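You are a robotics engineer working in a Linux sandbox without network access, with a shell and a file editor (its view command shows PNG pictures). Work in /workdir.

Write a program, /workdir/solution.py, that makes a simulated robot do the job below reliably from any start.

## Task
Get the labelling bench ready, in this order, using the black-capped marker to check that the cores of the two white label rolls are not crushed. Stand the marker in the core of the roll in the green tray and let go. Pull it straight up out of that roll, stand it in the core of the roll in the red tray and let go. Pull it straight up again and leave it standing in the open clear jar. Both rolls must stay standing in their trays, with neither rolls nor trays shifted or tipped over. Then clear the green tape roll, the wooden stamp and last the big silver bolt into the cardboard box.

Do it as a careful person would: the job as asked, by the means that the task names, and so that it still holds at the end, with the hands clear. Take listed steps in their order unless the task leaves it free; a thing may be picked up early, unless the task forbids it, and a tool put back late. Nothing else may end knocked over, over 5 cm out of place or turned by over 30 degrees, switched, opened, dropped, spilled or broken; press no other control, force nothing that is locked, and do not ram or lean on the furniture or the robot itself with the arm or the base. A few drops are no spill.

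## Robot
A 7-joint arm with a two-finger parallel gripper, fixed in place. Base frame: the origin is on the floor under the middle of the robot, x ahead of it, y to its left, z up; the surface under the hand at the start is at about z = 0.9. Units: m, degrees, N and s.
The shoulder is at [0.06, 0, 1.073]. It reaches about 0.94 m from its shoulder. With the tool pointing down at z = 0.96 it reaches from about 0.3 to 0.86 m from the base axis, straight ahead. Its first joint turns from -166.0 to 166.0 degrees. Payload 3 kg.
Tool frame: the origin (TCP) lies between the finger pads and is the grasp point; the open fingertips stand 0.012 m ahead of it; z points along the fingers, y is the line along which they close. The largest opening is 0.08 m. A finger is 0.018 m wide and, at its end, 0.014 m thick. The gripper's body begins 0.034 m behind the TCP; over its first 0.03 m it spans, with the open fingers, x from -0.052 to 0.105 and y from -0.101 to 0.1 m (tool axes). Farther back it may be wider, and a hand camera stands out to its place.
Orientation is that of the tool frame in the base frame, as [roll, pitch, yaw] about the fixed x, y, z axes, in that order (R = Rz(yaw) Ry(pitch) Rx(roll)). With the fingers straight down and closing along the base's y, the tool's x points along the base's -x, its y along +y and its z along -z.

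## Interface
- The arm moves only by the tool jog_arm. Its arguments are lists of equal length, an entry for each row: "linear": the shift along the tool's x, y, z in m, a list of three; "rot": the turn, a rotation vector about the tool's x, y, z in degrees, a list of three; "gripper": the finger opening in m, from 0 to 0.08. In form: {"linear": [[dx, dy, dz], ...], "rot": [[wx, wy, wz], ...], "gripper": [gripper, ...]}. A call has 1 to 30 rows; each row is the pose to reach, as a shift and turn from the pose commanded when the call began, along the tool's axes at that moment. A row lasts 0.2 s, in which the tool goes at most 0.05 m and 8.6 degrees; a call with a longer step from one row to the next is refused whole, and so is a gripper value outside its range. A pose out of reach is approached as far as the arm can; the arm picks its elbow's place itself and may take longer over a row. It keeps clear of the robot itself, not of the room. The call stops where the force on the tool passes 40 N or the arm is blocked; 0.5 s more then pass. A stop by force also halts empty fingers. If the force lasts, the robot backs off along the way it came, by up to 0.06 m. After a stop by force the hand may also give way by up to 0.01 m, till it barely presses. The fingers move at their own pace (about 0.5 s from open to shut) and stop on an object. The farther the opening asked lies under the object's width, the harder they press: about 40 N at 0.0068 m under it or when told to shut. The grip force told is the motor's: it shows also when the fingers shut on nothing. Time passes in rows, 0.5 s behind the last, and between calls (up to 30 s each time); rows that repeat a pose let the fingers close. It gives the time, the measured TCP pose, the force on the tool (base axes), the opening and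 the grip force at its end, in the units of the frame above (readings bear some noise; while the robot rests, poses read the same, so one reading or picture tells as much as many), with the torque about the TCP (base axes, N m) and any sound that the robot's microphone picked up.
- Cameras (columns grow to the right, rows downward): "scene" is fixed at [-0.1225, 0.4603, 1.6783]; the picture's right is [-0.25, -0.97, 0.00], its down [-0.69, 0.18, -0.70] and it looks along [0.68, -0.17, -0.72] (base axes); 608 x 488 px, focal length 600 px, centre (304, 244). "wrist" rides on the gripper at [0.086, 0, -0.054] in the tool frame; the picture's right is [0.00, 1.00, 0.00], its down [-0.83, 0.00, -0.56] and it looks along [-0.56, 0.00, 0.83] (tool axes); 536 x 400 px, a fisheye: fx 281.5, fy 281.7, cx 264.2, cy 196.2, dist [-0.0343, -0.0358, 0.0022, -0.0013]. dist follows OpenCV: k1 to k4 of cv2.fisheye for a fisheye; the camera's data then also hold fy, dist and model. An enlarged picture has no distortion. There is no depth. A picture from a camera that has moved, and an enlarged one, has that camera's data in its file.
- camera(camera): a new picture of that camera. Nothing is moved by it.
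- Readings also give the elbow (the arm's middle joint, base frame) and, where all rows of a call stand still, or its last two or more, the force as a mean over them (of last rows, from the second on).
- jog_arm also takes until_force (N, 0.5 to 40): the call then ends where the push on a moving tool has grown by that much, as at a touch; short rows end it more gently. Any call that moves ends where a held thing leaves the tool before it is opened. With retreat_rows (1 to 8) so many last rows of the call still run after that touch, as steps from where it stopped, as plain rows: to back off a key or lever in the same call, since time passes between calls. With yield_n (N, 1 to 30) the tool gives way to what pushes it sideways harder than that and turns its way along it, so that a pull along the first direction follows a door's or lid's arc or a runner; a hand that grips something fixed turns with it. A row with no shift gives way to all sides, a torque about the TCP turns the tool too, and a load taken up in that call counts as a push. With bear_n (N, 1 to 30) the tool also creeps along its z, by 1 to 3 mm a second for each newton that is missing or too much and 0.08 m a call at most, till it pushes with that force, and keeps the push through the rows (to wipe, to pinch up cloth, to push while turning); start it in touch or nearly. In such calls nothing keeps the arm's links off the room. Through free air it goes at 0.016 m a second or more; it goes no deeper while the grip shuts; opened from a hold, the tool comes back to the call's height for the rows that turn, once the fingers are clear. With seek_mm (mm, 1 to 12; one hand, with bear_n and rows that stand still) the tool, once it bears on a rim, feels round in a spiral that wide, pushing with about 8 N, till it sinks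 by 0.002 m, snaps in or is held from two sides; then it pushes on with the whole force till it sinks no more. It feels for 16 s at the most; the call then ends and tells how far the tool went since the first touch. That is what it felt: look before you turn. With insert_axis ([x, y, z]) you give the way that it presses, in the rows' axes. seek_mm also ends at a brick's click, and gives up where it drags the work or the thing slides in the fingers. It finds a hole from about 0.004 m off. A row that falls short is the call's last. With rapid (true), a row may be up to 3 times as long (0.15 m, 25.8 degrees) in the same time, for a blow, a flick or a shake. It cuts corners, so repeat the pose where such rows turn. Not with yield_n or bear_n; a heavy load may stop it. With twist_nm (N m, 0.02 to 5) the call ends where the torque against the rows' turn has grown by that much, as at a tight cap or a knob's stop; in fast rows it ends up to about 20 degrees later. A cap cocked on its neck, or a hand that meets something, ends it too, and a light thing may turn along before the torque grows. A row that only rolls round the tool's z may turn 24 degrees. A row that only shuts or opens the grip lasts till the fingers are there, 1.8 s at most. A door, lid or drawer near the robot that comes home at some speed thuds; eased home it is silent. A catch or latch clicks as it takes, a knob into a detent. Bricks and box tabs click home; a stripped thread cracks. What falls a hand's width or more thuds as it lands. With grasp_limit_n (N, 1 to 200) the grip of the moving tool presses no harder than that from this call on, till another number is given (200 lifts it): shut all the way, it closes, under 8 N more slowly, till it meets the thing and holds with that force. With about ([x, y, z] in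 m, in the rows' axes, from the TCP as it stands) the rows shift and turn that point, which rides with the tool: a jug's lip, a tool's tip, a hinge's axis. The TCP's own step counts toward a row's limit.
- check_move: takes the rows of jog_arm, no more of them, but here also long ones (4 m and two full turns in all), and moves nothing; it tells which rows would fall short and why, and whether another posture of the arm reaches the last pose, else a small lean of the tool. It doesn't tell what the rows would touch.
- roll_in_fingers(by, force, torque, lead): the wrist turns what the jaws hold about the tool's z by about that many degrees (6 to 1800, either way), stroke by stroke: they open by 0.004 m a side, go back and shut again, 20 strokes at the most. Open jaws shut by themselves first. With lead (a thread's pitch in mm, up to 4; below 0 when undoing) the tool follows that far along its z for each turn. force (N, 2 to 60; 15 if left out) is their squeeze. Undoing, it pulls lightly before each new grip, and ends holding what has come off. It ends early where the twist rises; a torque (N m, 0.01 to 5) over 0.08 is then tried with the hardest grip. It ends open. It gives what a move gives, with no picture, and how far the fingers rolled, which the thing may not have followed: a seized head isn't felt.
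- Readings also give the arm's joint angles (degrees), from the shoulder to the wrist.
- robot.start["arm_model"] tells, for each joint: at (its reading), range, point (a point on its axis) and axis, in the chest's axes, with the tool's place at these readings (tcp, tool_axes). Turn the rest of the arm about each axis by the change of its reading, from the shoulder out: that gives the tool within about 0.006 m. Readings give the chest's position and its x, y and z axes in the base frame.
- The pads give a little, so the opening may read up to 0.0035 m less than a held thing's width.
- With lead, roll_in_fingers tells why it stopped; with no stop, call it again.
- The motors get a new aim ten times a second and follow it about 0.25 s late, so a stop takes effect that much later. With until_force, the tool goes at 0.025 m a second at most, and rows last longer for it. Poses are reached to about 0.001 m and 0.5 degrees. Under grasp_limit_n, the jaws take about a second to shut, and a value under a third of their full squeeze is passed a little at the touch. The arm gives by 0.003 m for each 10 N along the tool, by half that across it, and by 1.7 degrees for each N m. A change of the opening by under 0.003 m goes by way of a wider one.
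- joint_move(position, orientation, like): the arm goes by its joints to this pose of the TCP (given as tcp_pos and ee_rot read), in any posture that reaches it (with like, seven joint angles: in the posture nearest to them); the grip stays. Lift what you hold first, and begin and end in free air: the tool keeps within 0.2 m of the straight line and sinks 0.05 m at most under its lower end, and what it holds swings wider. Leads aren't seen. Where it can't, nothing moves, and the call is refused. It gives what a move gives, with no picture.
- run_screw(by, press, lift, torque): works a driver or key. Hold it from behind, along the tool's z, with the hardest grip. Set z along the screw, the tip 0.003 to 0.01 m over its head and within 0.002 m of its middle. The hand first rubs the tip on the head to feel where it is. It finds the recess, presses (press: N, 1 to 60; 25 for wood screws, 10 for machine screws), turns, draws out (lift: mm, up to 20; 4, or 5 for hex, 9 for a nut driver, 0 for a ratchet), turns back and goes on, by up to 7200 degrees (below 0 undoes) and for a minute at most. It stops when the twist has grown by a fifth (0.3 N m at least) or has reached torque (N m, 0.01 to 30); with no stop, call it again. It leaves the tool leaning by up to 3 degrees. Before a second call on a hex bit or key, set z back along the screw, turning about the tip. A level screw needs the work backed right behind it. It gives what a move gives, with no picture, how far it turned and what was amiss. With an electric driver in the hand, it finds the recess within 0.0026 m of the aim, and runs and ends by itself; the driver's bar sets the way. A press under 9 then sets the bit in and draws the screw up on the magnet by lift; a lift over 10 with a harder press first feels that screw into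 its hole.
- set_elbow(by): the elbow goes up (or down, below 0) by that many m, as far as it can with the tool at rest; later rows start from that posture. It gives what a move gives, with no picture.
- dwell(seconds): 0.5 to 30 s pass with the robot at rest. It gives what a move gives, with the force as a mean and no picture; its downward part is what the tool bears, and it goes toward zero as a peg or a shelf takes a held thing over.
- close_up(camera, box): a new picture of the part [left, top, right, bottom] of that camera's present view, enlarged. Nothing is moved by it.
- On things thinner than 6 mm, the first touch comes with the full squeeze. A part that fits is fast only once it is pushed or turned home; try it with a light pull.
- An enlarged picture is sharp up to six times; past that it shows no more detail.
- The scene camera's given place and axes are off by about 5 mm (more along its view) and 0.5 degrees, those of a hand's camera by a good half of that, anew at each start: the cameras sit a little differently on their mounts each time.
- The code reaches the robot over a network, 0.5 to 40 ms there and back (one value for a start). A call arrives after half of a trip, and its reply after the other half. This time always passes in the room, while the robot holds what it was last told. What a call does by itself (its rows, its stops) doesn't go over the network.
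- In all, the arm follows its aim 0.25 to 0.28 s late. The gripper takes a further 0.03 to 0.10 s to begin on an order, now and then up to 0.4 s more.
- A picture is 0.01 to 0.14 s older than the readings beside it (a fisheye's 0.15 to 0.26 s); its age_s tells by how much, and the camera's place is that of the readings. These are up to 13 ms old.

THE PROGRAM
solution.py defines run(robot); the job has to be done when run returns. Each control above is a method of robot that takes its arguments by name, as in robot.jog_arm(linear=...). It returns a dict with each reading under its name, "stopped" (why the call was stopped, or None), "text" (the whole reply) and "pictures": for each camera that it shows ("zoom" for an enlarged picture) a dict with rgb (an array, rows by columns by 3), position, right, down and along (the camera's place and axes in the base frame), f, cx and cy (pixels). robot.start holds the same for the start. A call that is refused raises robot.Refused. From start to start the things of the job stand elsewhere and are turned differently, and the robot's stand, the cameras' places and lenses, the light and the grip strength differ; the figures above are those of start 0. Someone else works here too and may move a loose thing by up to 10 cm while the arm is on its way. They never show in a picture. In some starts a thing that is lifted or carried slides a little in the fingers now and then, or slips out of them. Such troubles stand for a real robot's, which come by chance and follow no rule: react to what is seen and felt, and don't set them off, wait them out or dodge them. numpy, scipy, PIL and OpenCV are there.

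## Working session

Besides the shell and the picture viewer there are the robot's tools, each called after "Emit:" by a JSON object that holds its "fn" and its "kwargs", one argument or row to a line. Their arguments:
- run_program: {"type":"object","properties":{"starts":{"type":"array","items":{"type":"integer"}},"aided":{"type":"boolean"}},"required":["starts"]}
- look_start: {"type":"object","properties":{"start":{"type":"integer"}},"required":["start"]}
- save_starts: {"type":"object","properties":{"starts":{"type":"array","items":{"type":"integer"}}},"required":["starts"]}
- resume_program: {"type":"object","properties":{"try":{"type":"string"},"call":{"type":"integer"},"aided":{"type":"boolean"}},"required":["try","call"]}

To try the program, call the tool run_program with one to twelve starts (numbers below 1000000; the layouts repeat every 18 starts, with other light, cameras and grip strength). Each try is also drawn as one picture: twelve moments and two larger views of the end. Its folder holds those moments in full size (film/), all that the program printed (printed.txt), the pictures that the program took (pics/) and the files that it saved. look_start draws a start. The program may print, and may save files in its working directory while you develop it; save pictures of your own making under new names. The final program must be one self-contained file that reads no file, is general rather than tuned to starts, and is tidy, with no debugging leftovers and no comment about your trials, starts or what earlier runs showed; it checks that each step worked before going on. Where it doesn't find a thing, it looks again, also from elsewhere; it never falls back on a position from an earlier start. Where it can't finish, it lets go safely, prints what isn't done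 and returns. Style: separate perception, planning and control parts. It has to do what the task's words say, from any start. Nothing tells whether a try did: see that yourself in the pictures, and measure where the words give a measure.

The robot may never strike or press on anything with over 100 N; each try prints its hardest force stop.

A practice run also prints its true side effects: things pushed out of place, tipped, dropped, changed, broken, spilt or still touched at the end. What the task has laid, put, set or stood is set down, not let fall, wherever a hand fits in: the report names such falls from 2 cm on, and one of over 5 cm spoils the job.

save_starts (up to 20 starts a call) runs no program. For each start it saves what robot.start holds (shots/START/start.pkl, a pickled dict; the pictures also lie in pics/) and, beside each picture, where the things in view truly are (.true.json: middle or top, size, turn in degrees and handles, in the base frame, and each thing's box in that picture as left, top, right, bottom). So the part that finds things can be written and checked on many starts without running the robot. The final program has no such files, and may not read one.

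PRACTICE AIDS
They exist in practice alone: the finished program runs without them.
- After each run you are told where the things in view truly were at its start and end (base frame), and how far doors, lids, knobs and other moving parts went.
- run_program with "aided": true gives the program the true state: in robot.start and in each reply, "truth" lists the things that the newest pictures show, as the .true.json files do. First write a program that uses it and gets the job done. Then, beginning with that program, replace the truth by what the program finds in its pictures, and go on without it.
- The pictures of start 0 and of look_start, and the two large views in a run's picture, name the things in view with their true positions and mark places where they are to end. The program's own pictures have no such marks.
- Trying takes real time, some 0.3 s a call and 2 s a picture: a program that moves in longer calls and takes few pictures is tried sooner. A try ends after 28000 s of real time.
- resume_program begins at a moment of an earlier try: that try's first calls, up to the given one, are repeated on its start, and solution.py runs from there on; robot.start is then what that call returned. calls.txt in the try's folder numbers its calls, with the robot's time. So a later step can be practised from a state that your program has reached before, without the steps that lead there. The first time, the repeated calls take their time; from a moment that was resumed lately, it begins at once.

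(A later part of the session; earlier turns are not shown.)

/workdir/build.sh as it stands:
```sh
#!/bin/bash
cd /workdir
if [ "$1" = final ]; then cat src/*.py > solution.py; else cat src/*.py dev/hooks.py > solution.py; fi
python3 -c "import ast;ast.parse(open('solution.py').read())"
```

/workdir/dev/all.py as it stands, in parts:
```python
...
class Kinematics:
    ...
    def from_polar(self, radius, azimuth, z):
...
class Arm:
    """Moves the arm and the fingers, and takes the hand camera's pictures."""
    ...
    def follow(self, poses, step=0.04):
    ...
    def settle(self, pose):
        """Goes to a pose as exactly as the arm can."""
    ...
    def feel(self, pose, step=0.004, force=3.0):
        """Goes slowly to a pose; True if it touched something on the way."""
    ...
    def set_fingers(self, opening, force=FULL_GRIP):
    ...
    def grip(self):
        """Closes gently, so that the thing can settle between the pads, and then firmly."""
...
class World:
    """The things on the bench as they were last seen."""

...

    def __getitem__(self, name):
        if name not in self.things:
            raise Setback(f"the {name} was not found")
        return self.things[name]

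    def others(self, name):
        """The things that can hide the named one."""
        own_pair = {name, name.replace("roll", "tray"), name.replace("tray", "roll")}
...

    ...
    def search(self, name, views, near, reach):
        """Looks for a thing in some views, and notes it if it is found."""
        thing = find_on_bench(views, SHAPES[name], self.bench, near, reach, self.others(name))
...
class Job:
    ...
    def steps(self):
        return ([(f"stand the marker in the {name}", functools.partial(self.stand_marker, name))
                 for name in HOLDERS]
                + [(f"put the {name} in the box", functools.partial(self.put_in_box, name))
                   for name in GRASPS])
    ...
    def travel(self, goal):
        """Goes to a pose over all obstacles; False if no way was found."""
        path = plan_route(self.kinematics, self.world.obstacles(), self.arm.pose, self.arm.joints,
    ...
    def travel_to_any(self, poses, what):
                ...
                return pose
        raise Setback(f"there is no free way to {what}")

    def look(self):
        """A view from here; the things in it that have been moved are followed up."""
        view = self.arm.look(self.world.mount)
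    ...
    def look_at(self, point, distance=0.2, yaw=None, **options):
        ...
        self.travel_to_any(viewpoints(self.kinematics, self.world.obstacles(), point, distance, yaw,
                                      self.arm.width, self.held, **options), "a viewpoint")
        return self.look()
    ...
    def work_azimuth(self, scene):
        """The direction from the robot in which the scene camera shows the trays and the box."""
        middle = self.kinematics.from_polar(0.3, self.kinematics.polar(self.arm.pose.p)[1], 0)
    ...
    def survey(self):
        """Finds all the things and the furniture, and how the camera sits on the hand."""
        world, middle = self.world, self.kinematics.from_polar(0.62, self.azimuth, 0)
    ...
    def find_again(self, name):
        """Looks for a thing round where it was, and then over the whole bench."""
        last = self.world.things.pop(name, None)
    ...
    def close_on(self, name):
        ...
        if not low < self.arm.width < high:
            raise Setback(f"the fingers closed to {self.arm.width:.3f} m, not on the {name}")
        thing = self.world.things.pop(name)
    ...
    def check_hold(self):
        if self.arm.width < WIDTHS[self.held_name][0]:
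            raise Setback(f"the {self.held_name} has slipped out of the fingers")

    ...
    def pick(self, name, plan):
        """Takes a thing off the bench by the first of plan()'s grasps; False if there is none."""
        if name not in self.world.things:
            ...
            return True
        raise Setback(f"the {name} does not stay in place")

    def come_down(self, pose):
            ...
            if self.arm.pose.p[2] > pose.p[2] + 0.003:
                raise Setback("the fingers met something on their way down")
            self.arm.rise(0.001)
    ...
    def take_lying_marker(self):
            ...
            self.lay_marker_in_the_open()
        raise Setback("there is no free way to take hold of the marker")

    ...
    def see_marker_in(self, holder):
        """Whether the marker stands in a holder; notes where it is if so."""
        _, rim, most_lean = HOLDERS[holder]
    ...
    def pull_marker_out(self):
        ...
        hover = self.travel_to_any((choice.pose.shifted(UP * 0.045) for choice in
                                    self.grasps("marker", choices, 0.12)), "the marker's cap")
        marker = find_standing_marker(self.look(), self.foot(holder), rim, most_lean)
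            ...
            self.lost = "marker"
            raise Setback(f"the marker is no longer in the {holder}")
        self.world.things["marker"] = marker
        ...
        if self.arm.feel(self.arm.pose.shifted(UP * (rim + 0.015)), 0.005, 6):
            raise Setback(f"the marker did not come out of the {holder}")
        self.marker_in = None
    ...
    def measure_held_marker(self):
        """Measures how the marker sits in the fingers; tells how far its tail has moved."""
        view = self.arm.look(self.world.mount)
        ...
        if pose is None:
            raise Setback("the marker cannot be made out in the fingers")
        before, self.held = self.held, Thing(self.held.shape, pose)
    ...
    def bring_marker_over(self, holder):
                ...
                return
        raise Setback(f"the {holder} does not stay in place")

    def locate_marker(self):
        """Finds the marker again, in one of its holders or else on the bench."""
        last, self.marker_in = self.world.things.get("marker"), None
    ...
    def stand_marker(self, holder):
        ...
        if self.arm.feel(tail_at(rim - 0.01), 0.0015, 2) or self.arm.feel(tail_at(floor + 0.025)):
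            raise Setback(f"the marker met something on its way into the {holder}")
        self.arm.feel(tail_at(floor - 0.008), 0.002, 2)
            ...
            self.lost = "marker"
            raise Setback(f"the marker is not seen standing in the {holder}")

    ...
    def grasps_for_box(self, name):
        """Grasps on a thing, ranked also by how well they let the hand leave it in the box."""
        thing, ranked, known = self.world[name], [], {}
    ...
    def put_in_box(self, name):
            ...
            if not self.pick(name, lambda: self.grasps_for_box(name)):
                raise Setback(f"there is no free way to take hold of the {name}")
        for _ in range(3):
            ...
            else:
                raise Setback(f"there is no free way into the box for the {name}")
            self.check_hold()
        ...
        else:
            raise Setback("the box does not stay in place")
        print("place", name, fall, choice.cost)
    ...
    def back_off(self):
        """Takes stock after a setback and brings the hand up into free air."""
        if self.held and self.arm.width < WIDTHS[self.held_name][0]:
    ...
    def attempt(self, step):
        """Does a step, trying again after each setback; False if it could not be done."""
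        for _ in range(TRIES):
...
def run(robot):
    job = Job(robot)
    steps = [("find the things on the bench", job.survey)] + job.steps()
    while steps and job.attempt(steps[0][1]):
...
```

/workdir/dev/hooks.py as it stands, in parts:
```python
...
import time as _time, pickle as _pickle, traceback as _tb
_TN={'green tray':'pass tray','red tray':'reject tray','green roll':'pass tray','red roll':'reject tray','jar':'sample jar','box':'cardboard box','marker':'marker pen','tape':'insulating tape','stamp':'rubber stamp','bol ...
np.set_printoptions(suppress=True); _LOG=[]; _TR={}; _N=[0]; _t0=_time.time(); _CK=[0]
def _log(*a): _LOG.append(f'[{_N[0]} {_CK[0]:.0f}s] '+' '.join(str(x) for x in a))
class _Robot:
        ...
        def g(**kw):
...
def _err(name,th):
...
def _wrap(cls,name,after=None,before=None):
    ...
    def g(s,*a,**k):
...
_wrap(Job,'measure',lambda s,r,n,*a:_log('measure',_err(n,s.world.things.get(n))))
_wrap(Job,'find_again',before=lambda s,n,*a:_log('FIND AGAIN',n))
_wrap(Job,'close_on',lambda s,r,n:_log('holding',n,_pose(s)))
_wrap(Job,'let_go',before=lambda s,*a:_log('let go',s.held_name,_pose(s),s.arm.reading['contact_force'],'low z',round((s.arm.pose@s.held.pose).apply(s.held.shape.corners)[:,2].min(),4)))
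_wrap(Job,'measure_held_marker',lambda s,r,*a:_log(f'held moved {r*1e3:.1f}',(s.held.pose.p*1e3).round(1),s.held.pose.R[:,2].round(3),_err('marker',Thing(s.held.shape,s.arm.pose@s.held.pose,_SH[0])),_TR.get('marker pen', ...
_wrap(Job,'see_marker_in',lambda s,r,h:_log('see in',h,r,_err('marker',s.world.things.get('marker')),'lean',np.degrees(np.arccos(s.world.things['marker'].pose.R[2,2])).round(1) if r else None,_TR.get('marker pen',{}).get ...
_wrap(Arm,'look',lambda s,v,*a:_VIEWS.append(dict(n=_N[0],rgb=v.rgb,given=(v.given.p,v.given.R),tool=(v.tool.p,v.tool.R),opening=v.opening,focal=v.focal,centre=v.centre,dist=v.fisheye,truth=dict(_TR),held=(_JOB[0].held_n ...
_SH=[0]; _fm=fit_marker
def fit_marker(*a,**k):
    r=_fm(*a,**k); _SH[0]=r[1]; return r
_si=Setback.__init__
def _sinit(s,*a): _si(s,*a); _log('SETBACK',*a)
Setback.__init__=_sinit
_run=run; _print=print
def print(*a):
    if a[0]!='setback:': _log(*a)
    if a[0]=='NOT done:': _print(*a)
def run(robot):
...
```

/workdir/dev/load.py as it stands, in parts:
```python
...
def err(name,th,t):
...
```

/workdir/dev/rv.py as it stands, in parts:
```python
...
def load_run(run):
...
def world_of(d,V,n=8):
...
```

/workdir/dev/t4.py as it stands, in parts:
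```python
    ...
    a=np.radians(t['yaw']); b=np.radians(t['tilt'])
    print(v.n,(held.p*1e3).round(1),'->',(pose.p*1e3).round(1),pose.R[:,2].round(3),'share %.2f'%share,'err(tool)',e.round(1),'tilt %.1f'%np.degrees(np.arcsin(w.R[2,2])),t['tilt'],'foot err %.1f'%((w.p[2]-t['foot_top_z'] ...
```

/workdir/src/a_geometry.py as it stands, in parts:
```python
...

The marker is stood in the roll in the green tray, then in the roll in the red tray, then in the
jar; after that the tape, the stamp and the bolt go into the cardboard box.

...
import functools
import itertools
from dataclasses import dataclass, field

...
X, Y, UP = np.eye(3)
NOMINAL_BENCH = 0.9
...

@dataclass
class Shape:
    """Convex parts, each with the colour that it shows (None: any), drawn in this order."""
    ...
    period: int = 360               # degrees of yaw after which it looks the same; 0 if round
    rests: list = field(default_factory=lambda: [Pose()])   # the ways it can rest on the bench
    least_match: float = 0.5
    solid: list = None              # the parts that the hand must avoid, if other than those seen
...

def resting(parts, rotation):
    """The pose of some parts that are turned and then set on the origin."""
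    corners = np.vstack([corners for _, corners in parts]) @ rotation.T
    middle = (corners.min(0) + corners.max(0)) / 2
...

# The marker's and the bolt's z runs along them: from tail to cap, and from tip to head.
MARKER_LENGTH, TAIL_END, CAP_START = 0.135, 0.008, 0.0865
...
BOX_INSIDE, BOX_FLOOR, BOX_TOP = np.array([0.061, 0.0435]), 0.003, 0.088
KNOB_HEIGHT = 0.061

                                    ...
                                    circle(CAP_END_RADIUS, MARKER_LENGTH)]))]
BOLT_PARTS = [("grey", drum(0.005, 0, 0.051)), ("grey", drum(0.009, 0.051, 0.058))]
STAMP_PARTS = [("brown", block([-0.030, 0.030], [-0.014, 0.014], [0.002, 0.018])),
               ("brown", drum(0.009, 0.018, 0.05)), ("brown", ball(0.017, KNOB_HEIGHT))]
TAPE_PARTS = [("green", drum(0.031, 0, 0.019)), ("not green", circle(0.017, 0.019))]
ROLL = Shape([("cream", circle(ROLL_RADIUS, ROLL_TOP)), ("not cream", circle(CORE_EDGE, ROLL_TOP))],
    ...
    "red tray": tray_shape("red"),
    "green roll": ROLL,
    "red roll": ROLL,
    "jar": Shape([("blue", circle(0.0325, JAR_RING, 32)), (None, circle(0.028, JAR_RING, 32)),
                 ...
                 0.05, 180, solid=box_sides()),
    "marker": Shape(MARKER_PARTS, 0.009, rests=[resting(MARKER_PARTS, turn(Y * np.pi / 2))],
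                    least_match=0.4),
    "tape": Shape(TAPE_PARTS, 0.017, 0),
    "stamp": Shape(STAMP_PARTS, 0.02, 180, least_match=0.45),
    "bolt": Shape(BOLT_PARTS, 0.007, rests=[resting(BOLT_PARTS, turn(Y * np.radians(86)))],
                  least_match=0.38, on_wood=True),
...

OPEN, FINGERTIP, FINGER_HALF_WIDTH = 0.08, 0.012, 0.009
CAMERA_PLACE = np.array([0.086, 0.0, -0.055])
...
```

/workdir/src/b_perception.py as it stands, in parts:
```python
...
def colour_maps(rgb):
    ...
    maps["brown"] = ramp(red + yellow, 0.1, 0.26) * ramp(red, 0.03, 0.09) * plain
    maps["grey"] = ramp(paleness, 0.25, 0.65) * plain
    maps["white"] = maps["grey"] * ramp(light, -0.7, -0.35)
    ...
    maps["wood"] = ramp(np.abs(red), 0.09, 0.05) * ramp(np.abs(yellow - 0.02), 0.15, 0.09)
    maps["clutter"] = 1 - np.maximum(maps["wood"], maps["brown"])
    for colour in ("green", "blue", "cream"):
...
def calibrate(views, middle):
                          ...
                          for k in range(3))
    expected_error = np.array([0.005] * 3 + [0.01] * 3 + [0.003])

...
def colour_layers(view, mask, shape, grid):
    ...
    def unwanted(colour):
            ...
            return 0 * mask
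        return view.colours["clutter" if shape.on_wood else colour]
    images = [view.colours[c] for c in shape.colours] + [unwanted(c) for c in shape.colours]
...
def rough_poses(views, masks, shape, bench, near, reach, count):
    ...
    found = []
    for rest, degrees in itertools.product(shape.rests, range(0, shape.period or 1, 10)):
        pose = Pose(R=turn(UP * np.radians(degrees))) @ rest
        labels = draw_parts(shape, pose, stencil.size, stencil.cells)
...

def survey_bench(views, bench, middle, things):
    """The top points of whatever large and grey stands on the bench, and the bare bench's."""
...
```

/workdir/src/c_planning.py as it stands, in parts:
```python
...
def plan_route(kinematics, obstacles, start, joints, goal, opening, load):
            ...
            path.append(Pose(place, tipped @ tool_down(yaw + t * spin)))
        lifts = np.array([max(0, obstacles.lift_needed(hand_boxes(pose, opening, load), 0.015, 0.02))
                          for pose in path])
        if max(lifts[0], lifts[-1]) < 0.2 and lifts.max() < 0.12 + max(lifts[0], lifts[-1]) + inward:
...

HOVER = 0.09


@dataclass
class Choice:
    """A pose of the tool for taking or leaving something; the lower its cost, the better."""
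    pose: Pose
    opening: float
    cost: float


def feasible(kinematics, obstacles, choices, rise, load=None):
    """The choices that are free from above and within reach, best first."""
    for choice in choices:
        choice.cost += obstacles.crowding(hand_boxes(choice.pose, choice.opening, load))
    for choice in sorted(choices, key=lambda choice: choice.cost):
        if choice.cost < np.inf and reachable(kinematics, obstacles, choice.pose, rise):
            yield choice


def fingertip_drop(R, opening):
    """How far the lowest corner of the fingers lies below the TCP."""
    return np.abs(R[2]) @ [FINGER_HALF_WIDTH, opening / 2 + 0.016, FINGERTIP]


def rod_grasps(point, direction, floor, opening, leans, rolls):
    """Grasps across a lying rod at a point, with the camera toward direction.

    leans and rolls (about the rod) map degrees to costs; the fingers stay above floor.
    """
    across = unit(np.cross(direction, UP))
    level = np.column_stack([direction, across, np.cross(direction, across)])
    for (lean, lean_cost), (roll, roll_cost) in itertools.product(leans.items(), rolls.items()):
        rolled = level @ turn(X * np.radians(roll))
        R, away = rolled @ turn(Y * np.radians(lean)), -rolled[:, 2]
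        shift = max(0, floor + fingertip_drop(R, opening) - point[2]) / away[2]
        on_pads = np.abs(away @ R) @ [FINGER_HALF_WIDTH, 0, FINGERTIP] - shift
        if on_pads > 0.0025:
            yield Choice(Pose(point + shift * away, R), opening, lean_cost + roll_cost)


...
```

View /workdir/pics/a.png

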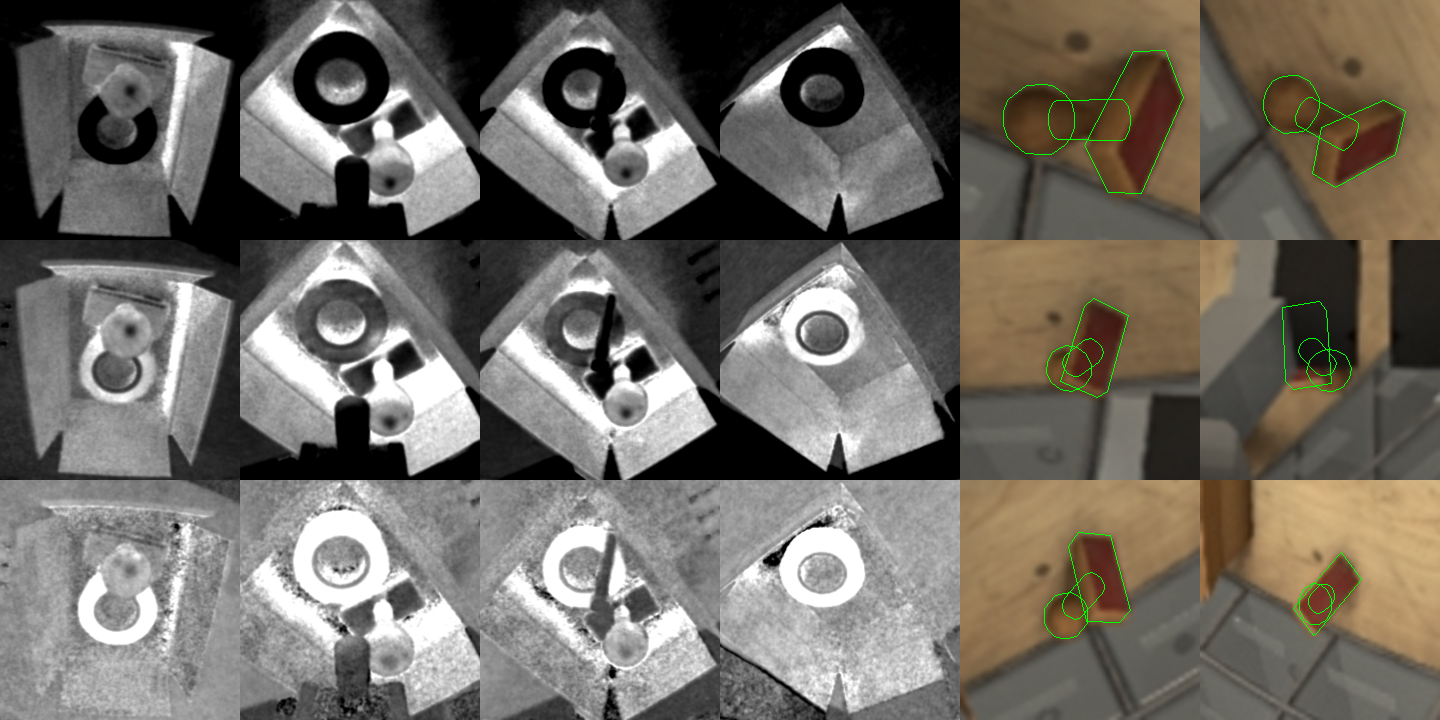

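```bash
cd /workdir && python3 - <<'E'
import json,glob
z=set()
for f in glob.glob('shots/*/**/*scene.true.json',recursive=True):
    j=json.load(open(f)); j=j if isinstance(j,list) else j.get('things',j)
    for t in j:
        if t['name'] in('rubber stamp','cardboard box'): z.add(t['foot_top_z'][0])
print(z)

p='src/a_geometry.py'; s=open(p).read()
s=s.replace("""    rests: list = field(default_factory=lambda: [Pose()])   # the ways it can rest on the bench
""","""    rest: Pose = Pose()             # how it rests on the bench
""").replace("from dataclasses import dataclass, field","from dataclasses import dataclass")
s=s.replace("KNOB_HEIGHT = 0.061","KNOB_HEIGHT, KNOB_RADIUS = 0.062, 0.016")
a=s.index('BOLT_PARTS = '); b=s.index('TAPE_PARTS = ')
s=s[:a]+'''# The bolt's ends mirror the bench, so only a strip along its top is sure to look grey.
BOLT_PARTS = [(None, drum(0.006, 0, 0.058)),
              ("grey", block([-0.003], [-0.0048, 0.0048], [0, 0.058]))]
STAMP_PARTS = [("warm", block([-0.031, 0.031], [-0.014, 0.014], [0, 0.018])),
               ("warm", np.vstack([circle(0.0065, 0.018), circle(0.0065, 0.028), circle(0.011, 0.05)])),
               ("warm", ball(KNOB_RADIUS, KNOB_HEIGHT))]
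'''+s[b:]
s=s.replace("rests=[resting(MARKER_PARTS, turn(Y * np.pi / 2))],\n                    least_match=0.4)","rest=resting(MARKER_PARTS, Y * 90), least_match=0.4)")
a=s.index('    "bolt": Shape(BOLT_PARTS'); b=s.index('OPEN, FINGERTIP')
s=s[:a]+'''    "bolt": Shape(BOLT_PARTS, 0.009, 180, resting(BOLT_PARTS, Y * 90), least_match=0.45,
                  solid=[drum(0.008, 0, 0.058)], on_wood=True),
}
# Other ways in which things come to rest after a fall.
FALLEN = {
    "stamp": [Shape(STAMP_PARTS, 0.018, rest=resting(STAMP_PARTS, degrees), least_match=0.45)
              for degrees in (X * 88, Y * 108)],
    "tape": [Shape(TAPE_PARTS[:1], 0.035, 180, resting(TAPE_PARTS, Y * 90))],
}

'''+s[b:]
s=s.replace('''def resting(parts, rotation):
    """The pose of some parts that are turned and then set on the origin."""
''','''def resting(parts, degrees):
    """The pose of some parts that are turned by a rotation vector and then set on the origin."""
    rotation = turn(np.radians(degrees))
''')
s=s.replace("The marker's and the bolt's z runs along them: from tail to cap, and from tip to head.","The marker's and the bolt's z runs along them, the marker's from its tail to its cap.")
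open(p,'w').write(s)

p='src/b_perception.py'; s=open(p).read()
s=s.replace("""    maps["grey"] = ramp(pal""","""    maps["warm"] = np.maximum(maps["brown"], maps["red"])
    maps["grey"] = ramp(pal""")
s=s.replace("""    for rest, degrees in itertools.product(shape.rests, range(0, shape.period or 1, 10)):
        pose = Pose(R=turn(UP * np.radians(degrees))) @ rest""","""    for degrees in range(0, shape.period or 1, 10):
        pose = Pose(R=turn(UP * np.radians(degrees))) @ shape.rest""")
s=s.replace("[0.01] * 3 + [0.003])","[0.01] * 3 + [0.001])")
s=s.replace('''def survey_bench(''','''def box_pattern(view, box):
    """The light and dark inside the box, drawn from above in the box's own frame."""
    xs, ys = (np.arange(-half, half, 0.001) for half in BOX_INSIDE)
    points = box.pose.apply(block(xs, ys, [0.025])).reshape(len(xs), len(ys), 3)
    light = np.log(cv2.remap(view.rgb, np.float32(view.project(points)), None, cv2.INTER_LINEAR) + 6.0)
    return cv2.GaussianBlur(light, (0, 0), 1.2) - cv2.GaussianBlur(light, (0, 0), 8)


def changed_area(before, after):
    """The area, in square millimetres, over which one pattern shows what the other does not."""
    beyond = np.maximum(after - cv2.dilate(before, disc(3)), cv2.erode(before, disc(3)) - after)
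    return np.count_nonzero(beyond.max(2) > 0.08)


def survey_bench(''')
open(p,'w').write(s)
E
cat > dev/t5.py <<'E'
from rv import *
for run in sys.argv[1:]:
    d,V=load_run(run); w,k=world_of(d,V,5); T=V[7].truth
    print(run,' | '.join(err(n,w.things.get(n),T[TN[n]]) for n in ('marker','stamp','bolt')))
    shape=SHAPES['bolt']; masks=[v.unhidden(w.others('bolt')) for v in V[:5]]
    for pose in rough_poses(V[:5],masks,shape,w.bench,k.from_polar(0.62,d['azimuth'],0),0.55,8):
        print('   ',err('bolt',OutlineFit(V[:5],masks,shape,pose).best(MOTIONS[[0,1,5]]),T['bolt']))
    for v in V[8:]:
        t=v.truth['bolt']; c=np.array(t['centre'])
        if np.linalg.norm(v.camera.p-c)<0.25 and not v.held and c[2]<0.912 and np.linalg.norm(v.project(c)-v.centre)<120: print(v.n,err('bolt',find_on_bench([v],shape,w.bench,c,0.02),t),end='; ')
    print()
E
cd dev; python3 t5.py ../runs/008_start0 ../runs/008_start3
```

```text
{0.9}
../runs/008_start0 marker: -0.2,-3.0,0d m0.58 | stamp: 0.9,0.3,3d m0.81 | bolt: 0.3,-1.4,2d m0.84
    bolt: 0.3,-1.4,2d m0.84
    bolt: -331.4,238.1,14d m0.47
    bolt: -366.9,243.0,-84d m0.46
    bolt: -477.7,148.0,16d m0.60
    bolt: -499.7,260.6,-67d m0.39
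    bolt: -518.2,213.9,65d m0.30
    bolt: -508.3,149.5,-76d m0.57
    bolt: -443.9,176.3,21d m0.71
226 bolt: 3.1,0.2,2d m0.86; 230 bolt: -2.9,-2.6,2d m0.78; 233 bolt: -1.5,-1.9,1d m0.90; 253 bolt: 1.7,2.2,-2d m0.89; 257 bolt: -2.0,0.2,-3d m0.76; 261 bolt: 4.0,3.6,-3d m0.96; 265 bolt: -3.3,-0.4,-3d m0.82; 268 bolt: -2.5,0.0,-3d m0.89; 274 bolt: 1.6,2.1,-3d m0.87; 278 bolt: -2.7,-0.2,-2d m0.79; 282 bolt: 5.0,4.1,-3d m0.96; 
../runs/008_start3 marker: -1.1,-0.7,-1d m0.67 | stamp: 0.1,-0.3,-1d m0.85 | bolt: 0.8,0.3,1d m0.80
    bolt: 0.8,0.3,1d m0.80
    bolt: -397.7,301.6,12d m0.54
    bolt: -283.4,388.3,-71d m0.56
    bolt: -412.7,312.1,73d m0.39
    bolt: -365.2,328.1,16d m0.70
    bolt: -368.2,359.4,-72d m0.55
    bolt: -453.8,416.2,22d m0.44
    bolt: -45.1,649.6,38d m0.57
```

```bash
cd /workdir && python3 - <<'E'
p='src/b_perception.py'; s=open(p).read()
s=s.replace("""        return view.colours["clutter" if shape.on_wood else colour]""","""        return 1.8 * view.colours["clutter"] if shape.on_wood else view.colours[colour]""")
s=s.replace("""maps["clutter"] = 1 - np.maximum(maps["wood"], maps["brown"])""","""maps["clutter"] = 1 - np.max([maps["wood"], maps["brown"], 0.8 * maps["blue"]], axis=0)""")
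open(p,'w').write(s)

p='src/c_planning.py'; s=open(p).read()
s=s.replace("""        lifts = np.array([max(0, obstacles.lift_needed(hand_boxes(pose, opening, load), 0.015, 0.02))
                          for pose in path])""","""        sagging = load and Thing(load.shape, load.pose.shifted(0.012 * load.pose.p / (1e-9 + np.linalg.norm(load.pose.p))))
        lifts = np.array([max(0, obstacles.lift_needed(hand_boxes(pose, opening, load), 0.02, 0.025))
                          for pose in path])""").replace("""        sagging = load and Thing(load.shape, load.pose.shifted(0.012 * load.pose.p / (1e-9 + np.linalg.norm(load.pose.p))))
""","")
a=s.index('HOVER = 0.09')
s=s[:a]+'''HOVER = 0.09
LEANS = {0: 0, 10: 0.6, -10: 0.6, 19: 1.4, -19: 1.6, 28: 2.4}      # degrees, and what they cost


@dataclass
class Choice:
    """A pose of the tool for taking or leaving something; the lower its cost, the better."""
    pose: Pose
    opening: float
    cost: float
    width: float = 0.0          # of the thing between the fingers
    fall: float = 0.0           # from where the thing is let go to where it lands


def feasible(kinematics, obstacles, choices, rise):
    """The choices that are free from above and within reach, best first."""
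    queue = [(choice.cost, n, False) for n, choice in enumerate(choices)]
    heapq.heapify(queue)
    while queue:
        _, n, checked = heapq.heappop(queue)
        choice = choices[n]
        if not checked:
            choice.cost += obstacles.crowding(hand_boxes(choice.pose, choice.opening))
            heapq.heappush(queue, (choice.cost, n, True))
        elif choice.cost < np.inf and reachable(kinematics, obstacles, choice.pose, rise):
            yield choice


def fingertip_drop(R, opening):
    """How far the lowest corner of the fingers lies below the TCP."""
    return np.abs(R[2]) @ [FINGER_HALF_WIDTH, opening / 2 + 0.016, FINGERTIP]


def grasps_at(point, direction, floor, width, opening, leans, rolls=((0, 0),), cost=0.0):
    """Grasps at a point that close across a direction, with the camera toward that direction.

    leans and rolls (about the direction) map degrees to costs; the fingers stay above floor.
    """
    across = unit(np.cross(direction, UP))
    level = np.column_stack([direction, across, np.cross(direction, across)])
    choices = []
    for (lean, lean_cost), (roll, roll_cost) in itertools.product(leans.items(), dict(rolls).items()):
        rolled = level @ turn(X * np.radians(roll))
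        R, away = rolled @ turn(Y * np.radians(lean)), -rolled[:, 2]
        shift = max(0, floor + fingertip_drop(R, opening) - point[2]) / away[2]
        on_pads = np.abs(away @ R) @ [FINGER_HALF_WIDTH, 0, FINGERTIP] - shift
        if on_pads > 0.0025:
            choices.append(Choice(Pose(point + shift * away, R), opening,
                                  cost + lean_cost + roll_cost, width))
    return choices


def level_directions(count):
    return circle(1, 0, count)


def marker_grasps_to_stand(marker, bench):
    """Leaning grasps on a lying marker's cap, so that a quarter turn stands it on its tail."""
    return [choice for along, cost in ((0.112, 0), (0.122, 0.6), (0.098, 1.2))
            for choice in grasps_at(marker.pose.apply(UP * along), -marker.pose.R[:, 2], bench + 0.002,
                                    0.018, 0.038, {38: 0, 32: 0.7, 26: 2}, {0: 0, -5: 1, 5: 1}, cost)]


def marker_grasps_to_shift(marker, bench):
    """Any grasps on a lying marker, for laying it down elsewhere."""
    return [choice for along, side, opening in itertools.product(
                (0.072, 0.055, 0.04, 0.025, 0.105, 0.12), (-1, 1), (0.038, 0.028))
            for choice in grasps_at(marker.pose.apply(UP * along), side * marker.pose.R[:, 2],
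                                    bench + 0.002, 0.018, opening, {0: 0, 15: 2, -15: 2, 30: 3},
                                    {0: 0, -8: 2, 8: 2}, 20 * abs(along - 0.072) + (opening < 0.03))]


def marker_grasps_from_above(marker, holder):
    """Grasps on a standing marker's cap that set it upright in its holder as they close."""
    cap = marker.pose.apply(UP * (MARKER_LENGTH - 0.022))
    choices = []
    for yaw in full_circle(24):
        R = tool_down(yaw)
        lean = (cap - holder.pose.p) @ R
        shift = lean[1] - np.clip(lean[1], -0.002, 0.002)
        choices.append(Choice(Pose(cap - shift * R[:, 1], R), OPEN, 100 * abs(lean[0]), 0.018))
    return choices


def bolt_grasps(bolt, bench):
    return [choice for along, side, opening in itertools.product((0, -0.01, 0.01), (-1, 1), (0.032, 0.024))
            for choice in grasps_at(bolt.middle + along * bolt.pose.R[:, 2], side * bolt.pose.R[:, 2],
                                    bench + 0.001, 0.011, opening, LEANS, {0: 0, -4: 2, 4: 2},
                                    200 * abs(along) + (opening < 0.03))]


def tape_grasps(tape, bench):
    """Grasps on the tape's wall with one finger in its hole, or on its faces if it is on edge."""
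    axis = tape.pose.R[:, 2]
    if abs(axis[2]) < 0.5:
        return [choice for side in (-1, 1) for choice in grasps_at(
            tape.middle + UP * 0.018, side * np.cross(axis, UP), bench, 0.019, 0.045, LEANS)]
    return [choice for direction, side in itertools.product(level_directions(24), (-1, 1))
            for choice in grasps_at(tape.middle + side * 0.023 * np.cross(direction, UP), direction,
                                    bench + 0.004, 0.015, 0.032, LEANS)]


def stamp_grasps(stamp, bench):
    """Grasps on the stamp's knob, neck or base that leave the fingers clear of the rest of it."""
    lengthwise, crosswise, axis = stamp.pose.R.T
    upright = axis[2] > 0.9
    # The place on the stamp, the line along which the fingers close, the width there and the cost.
    holds = [((0, 0, KNOB_HEIGHT - 0.004 * upright), closing, 2 * KNOB_RADIUS,
              abs(closing @ crosswise) if upright else 1 + 3 * abs(closing @ axis))
             for closing in level_directions(24)[:12]]
    holds += [((x, 0, 0.009), closing, width, 0.5 + 3 * upright) for x in (-0.02, 0, 0.02)
              for closing, width in ((lengthwise, 0.062), (crosswise, 0.028), (axis, 0.018))
              if abs(closing[2]) < 0.35 and (x == 0 or width < 0.06)]
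    if not upright:
        holds.append(((0, 0, 0.034), np.cross(axis, UP), 0.017, 1))
    itself = Obstacles(-np.inf, stamp.top)
    choices = [choice for (place, closing, width, cost), side in itertools.product(holds, (-1, 1))
               for choice in grasps_at(stamp.pose.apply(place), side * unit(np.cross(closing, UP)),
                                       bench + 0.003, width, min(OPEN, width + 0.024),
                                       {**LEANS, 38: 3.5}, cost=cost)]
    return [choice for choice in choices
            if itself.lift_needed(hand_boxes(choice.pose, choice.width + 0.01), 0) <= 0]


def marker_stands(held, foot, now):
    """Tool poses that stand the held marker upright on a foot point, nearest to now first."""
    upright = turn(swing(now.R @ held.pose.R[:, 2], UP)) @ now.R
    return [Choice(Pose(foot - R @ held.pose.p, R), 0.05, abs(spin) / 2)
            for spin in wrap(full_circle(24)) for R in [turn(UP * spin) @ upright]]


def layings(held, taken_as, near, bare, bench):
    """Tool poses, turned as it was taken but for the yaw, that set a thing on wide bare bench."""
    tree = cKDTree(bare[:, :2])
    spots = bare[np.unique(np.round(bare[:, :2] / 0.04), axis=0, return_index=True)[1]]
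    body = held.pose.apply(held.shape.corners) @ taken_as.T
    middle = np.append((body.min(0) + body.max(0))[:2] / 2, body[:, 2].min())
    room = top_points((body[:, None] - middle + circle(0.03, 0, 8)).reshape(-1, 3), 0.02)
    for spot, spin in itertools.product(spots[np.argsort(np.linalg.norm(spots - near, axis=1))],
                                        full_circle(8)):
        rotation, spot = turn(UP * spin), np.append(spot[:2], bench)
        if tree.query((spot + room @ rotation.T)[:, :2])[0].max() < 0.008:
            yield Pose(spot - rotation @ middle, rotation @ taken_as)


def box_placements(held, lean, opening, box, contents, obstacles, tilt_cost, keep_room):
    """Choices that leave the held thing in the box as low as the hand can go, best first."""
    body = held.pose.apply(held.shape.corners)
    middle = body.mean(0)
    outline = top_points(held.pose.apply(held.shape.surface) @ tool_down(0, lean).T, 0.008)
    outline = outline @ tool_down(0, lean) - middle
    spots = block(np.linspace(-0.045, 0.045, 19), np.linspace(-0.03, 0.03, 11), [0])
    filled = box.pose.local(np.vstack([thing.top for thing in contents] + [[0, 0, 9]]))
    queue = []
    for new_lean in [lean] + [a for a in np.radians(list(LEANS)) if 0.05 < abs(a - lean) < 0.55]:
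        upright = tool_down(0, new_lean)[2]
        bottom = np.min(body @ upright)
        palm = np.min(block(*HAND_BODY[0]) @ upright)
        least_fall = max(0, BOX_TOP + 0.003 - BOX_FLOOR - (palm - bottom))
        in_the_way = cKDTree(np.vstack([filled[filled[:, 2] > least_fall, :2][:-1], [9, 9]]))
        for yaw in full_circle(24):
            R = tool_down(yaw, new_lean)
            spread = (body - middle) @ R.T @ box.pose.R
            to_walls = np.minimum(BOX_INSIDE - spots[:, :2] - spread[:, :2].max(0),
                                  BOX_INSIDE + spots[:, :2] + spread[:, :2].min(0)).min(1)
            inside, to_walls = spots[to_walls > 0.004], to_walls[to_walls > 0.004]
            to_others = in_the_way.query((inside[:, None] + outline @ R.T @ box.pose.R)[..., :2],
                                         distance_upper_bound=0.008)[0].min(1)
            costs = (0.012 / np.minimum(to_walls, 0.012) + 0.024 / np.clip(to_others, 0.002, 0.008) - 4
                     + keep_room * 150 * np.maximum(0, 0.025 - np.abs(inside[:, 0]))
                     + tilt_cost * abs(new_lean - lean))
            for k in np.argsort(costs)[:48:4]:
                on_floor = box.pose.apply(inside[k] + UP * (BOX_FLOOR - spread[:, 2].min()))
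                queue.append((costs[k] + 300 * least_fall, len(queue), False,
                              Choice(Pose(on_floor - R @ middle, R), opening, costs[k])))
    heapq.heapify(queue)
    while queue:
        _, n, checked, choice = heapq.heappop(queue)
        if checked:
            yield choice
            continue
        fall = max(0, obstacles.lift_needed(hand_boxes(choice.pose, opening), 0.003))
        if fall < 0.046:
            choice = Choice(choice.pose.shifted(UP * fall), opening, choice.cost + 300 * fall, fall=fall)
            heapq.heappush(queue, (choice.cost, n, True, choice))


'''
s=s.replace("""    filled = box.pose.local(np.vstack([thing.top for thing in contents] + [[0, 0, 9]]))""","""    filled = box.pose.local(np.vstack([thing.top for thing in contents] + [np.full(3, 9.0)]))""")
s=s.replace("cKDTree(np.vstack([filled[filled[:, 2] > least_fall, :2][:-1], [9, 9]]))","cKDTree(filled[filled[:, 2] > least_fall, :2])")
open(p,'w').write(s)
p='src/a_geometry.py'; s=open(p).read()
s=s.replace("import itertools\n","import heapq\nimport itertools\n")
s=s.replace('''def resting(parts''','''def displacement(before, after):
    """The level motion, with the least turn, that takes a thing from one sighting to another."""
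    period, spin = np.radians(before.shape.period), heading((after.pose.R @ before.pose.R.T)[:, 0])
    rotation = turn(UP * ((spin + period / 2) % period - period / 2 if period else 0))
    return Pose((after.middle - rotation @ before.middle) * [1, 1, 0], rotation)


def same_place(before, after, tolerance=0.012):
    return (before.shape is after.shape and np.linalg.norm(before.middle - after.middle) < tolerance
            and angle_between(displacement(before, after).R, np.eye(3)) < 0.17)


def resting(parts''')
s=s.replace("@dataclass\nclass Shape","@dataclass(eq=False)\nclass Shape")
open(p,'w').write(s)
E
cat > src/e_job.py <<'E'
# ==================================================================================================
# The job: what is known of the bench
# ==================================================================================================

class World:
    """The things on the bench as they were last seen."""

    def __init__(self):
        self.mount, self.bench = Pose(), NOMINAL_BENCH
        self.things = {}
        self.boxed = []
        self.furniture = self.bare = np.zeros((0, 3))

    def __getitem__(self, name):
        if name not in self.things:
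            raise Setback(f"the {name} was not found")
        return self.things[name]

    def others(self, name):
        """The things that can hide the named one."""
        own_pair = {name, name.replace("roll", "tray"), name.replace("tray", "roll")}
        if name == "box":
            own_pair.update(self.boxed)
        return [thing for other, thing in self.things.items() if other not in own_pair]

    def obstacles(self, without=()):
        tops = [thing.top for name, thing in self.things.items() if name not in without]
        return Obstacles(self.bench, np.vstack(tops + [self.furniture]))

    def search(self, name, views, near, reach, fallen=False):
        """Looks for a thing in some views, and notes it if it is found."""
        before = self.things.get(name)
        shapes = [before.shape] if before else [SHAPES[name]] + fallen * FALLEN.get(name, [])
        found = [find_on_bench(views, shape, self.bench, near, reach, self.others(name))
                 for shape in shapes]
        thing = max(filter(None, found), key=lambda thing: thing.match, default=None)
        if thing:
            self.things[name] = thing
        if thing and before and name == "box":
            for inside in self.boxed:
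                self.move(inside, displacement(before, thing))
        return thing

    def move(self, name, motion):
        self.things[name] = Thing(self[name].shape, motion @ self[name].pose)

    def search_all(self, names, views, middle, fallen=False):
        for name in names:
            tray = self.things.get(name.replace("roll", "tray")) if "roll" in name else None
            if tray:
                self.search(name, views, tray.middle, 0.03)
            elif "roll" not in name:
                self.search(name, views, middle, 0.55, fallen)

    def track(self, view, but=()):
        """Follows up the things that a view does not show where they were."""
        for name, thing in list(self.things.items()):
            if name not in (*but, *self.boxed) and np.linalg.norm(thing.middle - view.camera.p) < 0.45:
                fit = OutlineFit([view], [view.unhidden(self.others(name))], thing.shape, thing.pose)
                match = fit.match(thing.pose)
                if match is not None and match < thing.shape.least_match:
                    self.search(name, [view], thing.middle, 0.13)


# ==================================================================================================
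# The job: getting about, looking and handling
# ==================================================================================================

SURVEY_HEIGHT = 1.26
# Radius, degrees from the middle of the work, the camera's side from outward, lean.
SURVEY = [(0.46, 30, 180, 0), (0.48, 0, 180, 0), (0.52, -27, 180, 0), (0.66, -14, 270, 12),
          (0.64, 20, 110, 12)]
WIDER_SURVEY = [(0.45, 55, 180, 0), (0.42, 15, 180, 25), (0.42, -15, 180, 25), (0.5, -55, 180, 0)]
EMPTY_WIDTH = 0.004


class Worker:
    """The arm together with what it knows of the bench and of the thing in its fingers."""

    def __init__(self, robot):
        self.arm, self.kinematics, self.world = Arm(robot), Kinematics(robot.start), World()
        self.azimuth = self.work_azimuth(View(robot.start["pictures"]["scene"]))
        self.middle = self.kinematics.from_polar(0.62, self.azimuth, 0)
        self.held_name = self.held = None       # the thing in the fingers, posed in the tool frame
        self.taken_as = np.eye(3)               # the tool's orientation as it took that thing
        self.lost = set()                       # things that are no longer where they were noted
        self.marker_in = None

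    # ---- getting about

    def travel(self, goal):
        """Goes to a pose over all obstacles; False if no way was found."""
        path = plan_route(self.kinematics, self.world.obstacles(), self.arm.pose, self.arm.joints,
                          goal, self.arm.width, self.held)
        if path is None:
            return False
        if path[0].p[2] > self.arm.pose.p[2] + 0.002:
            self.arm.move(path[0])
        self.arm.follow(path[1:])
        if path[-1].p[2] > goal.p[2] + 0.002:
            self.arm.move(goal)
        return True

    def travel_to_any(self, poses, what):
        for pose in itertools.islice(poses, 12):
            if self.travel(pose):
                return pose
        raise Setback(f"there is no free way to {what}")

    def clear_of_things(self, pose):
        """The pose, raised as far as the hand and its load need."""
        boxes = hand_boxes(pose, self.arm.width, self.held)
        return pose.shifted(UP * max(0, self.world.obstacles().lift_needed(boxes, 0.012, 0.02)))

    # ---- looking

    def look(self):
        """A view from here; the things in it that have been moved are followed up."""
        view = self.arm.look(self.world.mount)
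        if self.held:
            view.clear = view.unhidden([Thing(self.held.shape, view.tool @ self.held.pose)])
        self.world.track(view, but=[*self.lost, self.marker_in and "marker"])
        return view

    def look_at(self, point, distance=0.2, side=0.0, **options):
        """A view of a point from the robot's side of it, or from so far round it."""
        yaw = self.kinematics.polar(point)[1] + np.pi + side
        self.travel_to_any(viewpoints(self.kinematics, self.world.obstacles(), point, distance, yaw,
                                      self.arm.width, self.held, **options), "a viewpoint")
        return self.look()

    def work_azimuth(self, scene):
        """The direction from the robot in which the scene camera shows the trays and the box."""
        ahead = self.kinematics.polar(self.arm.pose.p)[1]
        seen = [find_on_bench([scene], SHAPES[name], NOMINAL_BENCH,
                              self.kinematics.from_polar(0.3, ahead, 0), 0.75)
                for name in ("red tray", "box")]
        return np.mean([self.kinematics.polar(thing.middle)[1] for thing in seen if thing] or [ahead])

    def views_from_above(self, stations):
        if self.arm.pose.p[2] < SURVEY_HEIGHT and not self.world.things:
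            self.arm.move(self.arm.pose.at_height(SURVEY_HEIGHT))
        views = []
        for radius, offset, side, lean in stations:
            azimuth = self.azimuth + np.radians(offset)
            if self.travel(Pose(self.kinematics.from_polar(radius, azimuth, SURVEY_HEIGHT),
                                tool_down(azimuth + np.radians(side), np.radians(lean)))):
                views.append(self.arm.look(self.world.mount))
        return views

    def recalibrate(self, views):
        self.world.mount, self.world.bench = calibrate(views, self.middle)
        for view in views:
            view.camera = view.given @ self.world.mount

    def map_furniture(self, views):
        world = self.world
        world.furniture, world.bare = survey_bench(views, world.bench, self.middle, world.things.values())

    def survey(self):
        """Finds all the things and the furniture, and how the camera sits on the hand."""
        world = self.world
        views = self.views_from_above(SURVEY)
        self.recalibrate(views)
        world.search_all(SHAPES, views, self.middle)
        missing = [name for name in SHAPES if name not in world.things]
        if missing:
            views += self.views_from_above(WIDER_SURVEY)
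            world.search_all(missing, views, self.middle)
        self.map_furniture(views)
        views += [self.look_at(world["green roll"].middle, 0.24, np.radians(side), leans=leans)
                  for side, leans in ((-80, (24, 12)), (0, (-12, 0)), (110, (24, 12)))]
        self.recalibrate(views)
        for name, thing in list(world.things.items()):
            world.search(name, views, thing.middle, 0.02)
        self.map_furniture(views)

    def find_nearby(self, name):
        """Looks for a thing round where it was noted; tells whether it is there."""
        self.lost.add(name)
        last = self.world[name]
        views = [self.look_at(last.middle, 0.3, side) for side in (-0.9, 0.9)]
        del self.world.things[name]
        if self.world.search(name, views, last.middle, 0.25, fallen=True):
            self.lost.discard(name)
        return name in self.world.things

    def find_again(self, name):
        """Looks for a thing round where it was, and then over the whole bench."""
        if name in self.world.things and self.find_nearby(name):
            return
        views = []
        for stations in (SURVEY, WIDER_SURVEY):
            views += self.views_from_above(stations)
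            self.world.search_all([name], views, self.middle, fallen=True)
            if name in self.world.things:
                self.lost.discard(name)
                return
        raise Setback(f"the {name} was not found")

    def measure(self, name, view):
        """Measures a thing anew in a close view, or looks for it if it is not there."""
        if not any(self.world.search(name, [view], self.world[name].middle, reach)
                   for reach in (0.02, 0.13)):
            self.find_again(name)

    def remeasure(self, name, distance=0.2):
        """Goes to look at a thing from close by, till it is found where it is expected."""
        for _ in range(3):
            if name in self.lost or name not in self.world.things:
                self.find_again(name)
            before = self.world[name]
            view = self.look_at(before.middle, distance)
            self.measure(name, view)
            if same_place(before, self.world[name], 0.025):
                return view
        raise Setback(f"the {name} does not stay in place")

    # ---- taking hold and letting go

    def grasps(self, name, choices, rise=HOVER):
        return feasible(self.kinematics, self.world.obstacles([name]), choices, rise)

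    def pick(self, name, plan):
        """Takes a thing off the bench by the first of plan()'s grasps; False if there is none."""
        self.arm.set_fingers(OPEN)
        self.remeasure(name)
        for _ in range(4):
            grasp = next((grasp for grasp in itertools.islice(plan(), 8)
                          if self.travel(grasp.pose.shifted(UP * HOVER))), None)
            if grasp is None:
                return False
            before = self.world[name]
            self.measure(name, self.look())
            if not same_place(before, self.world[name]):
                continue
            pose = displacement(before, self.world[name]) @ grasp.pose
            if self.world.obstacles([name]).lift_needed(hand_boxes(pose, grasp.opening), 0.001) > 0.001:
                continue
            self.arm.set_fingers(grasp.opening)
            self.come_down(pose, onto_bench=name == "bolt")
            self.close_on(name, grasp.width)
            self.arm.rise(0.03)
            self.check_hold()
            return True
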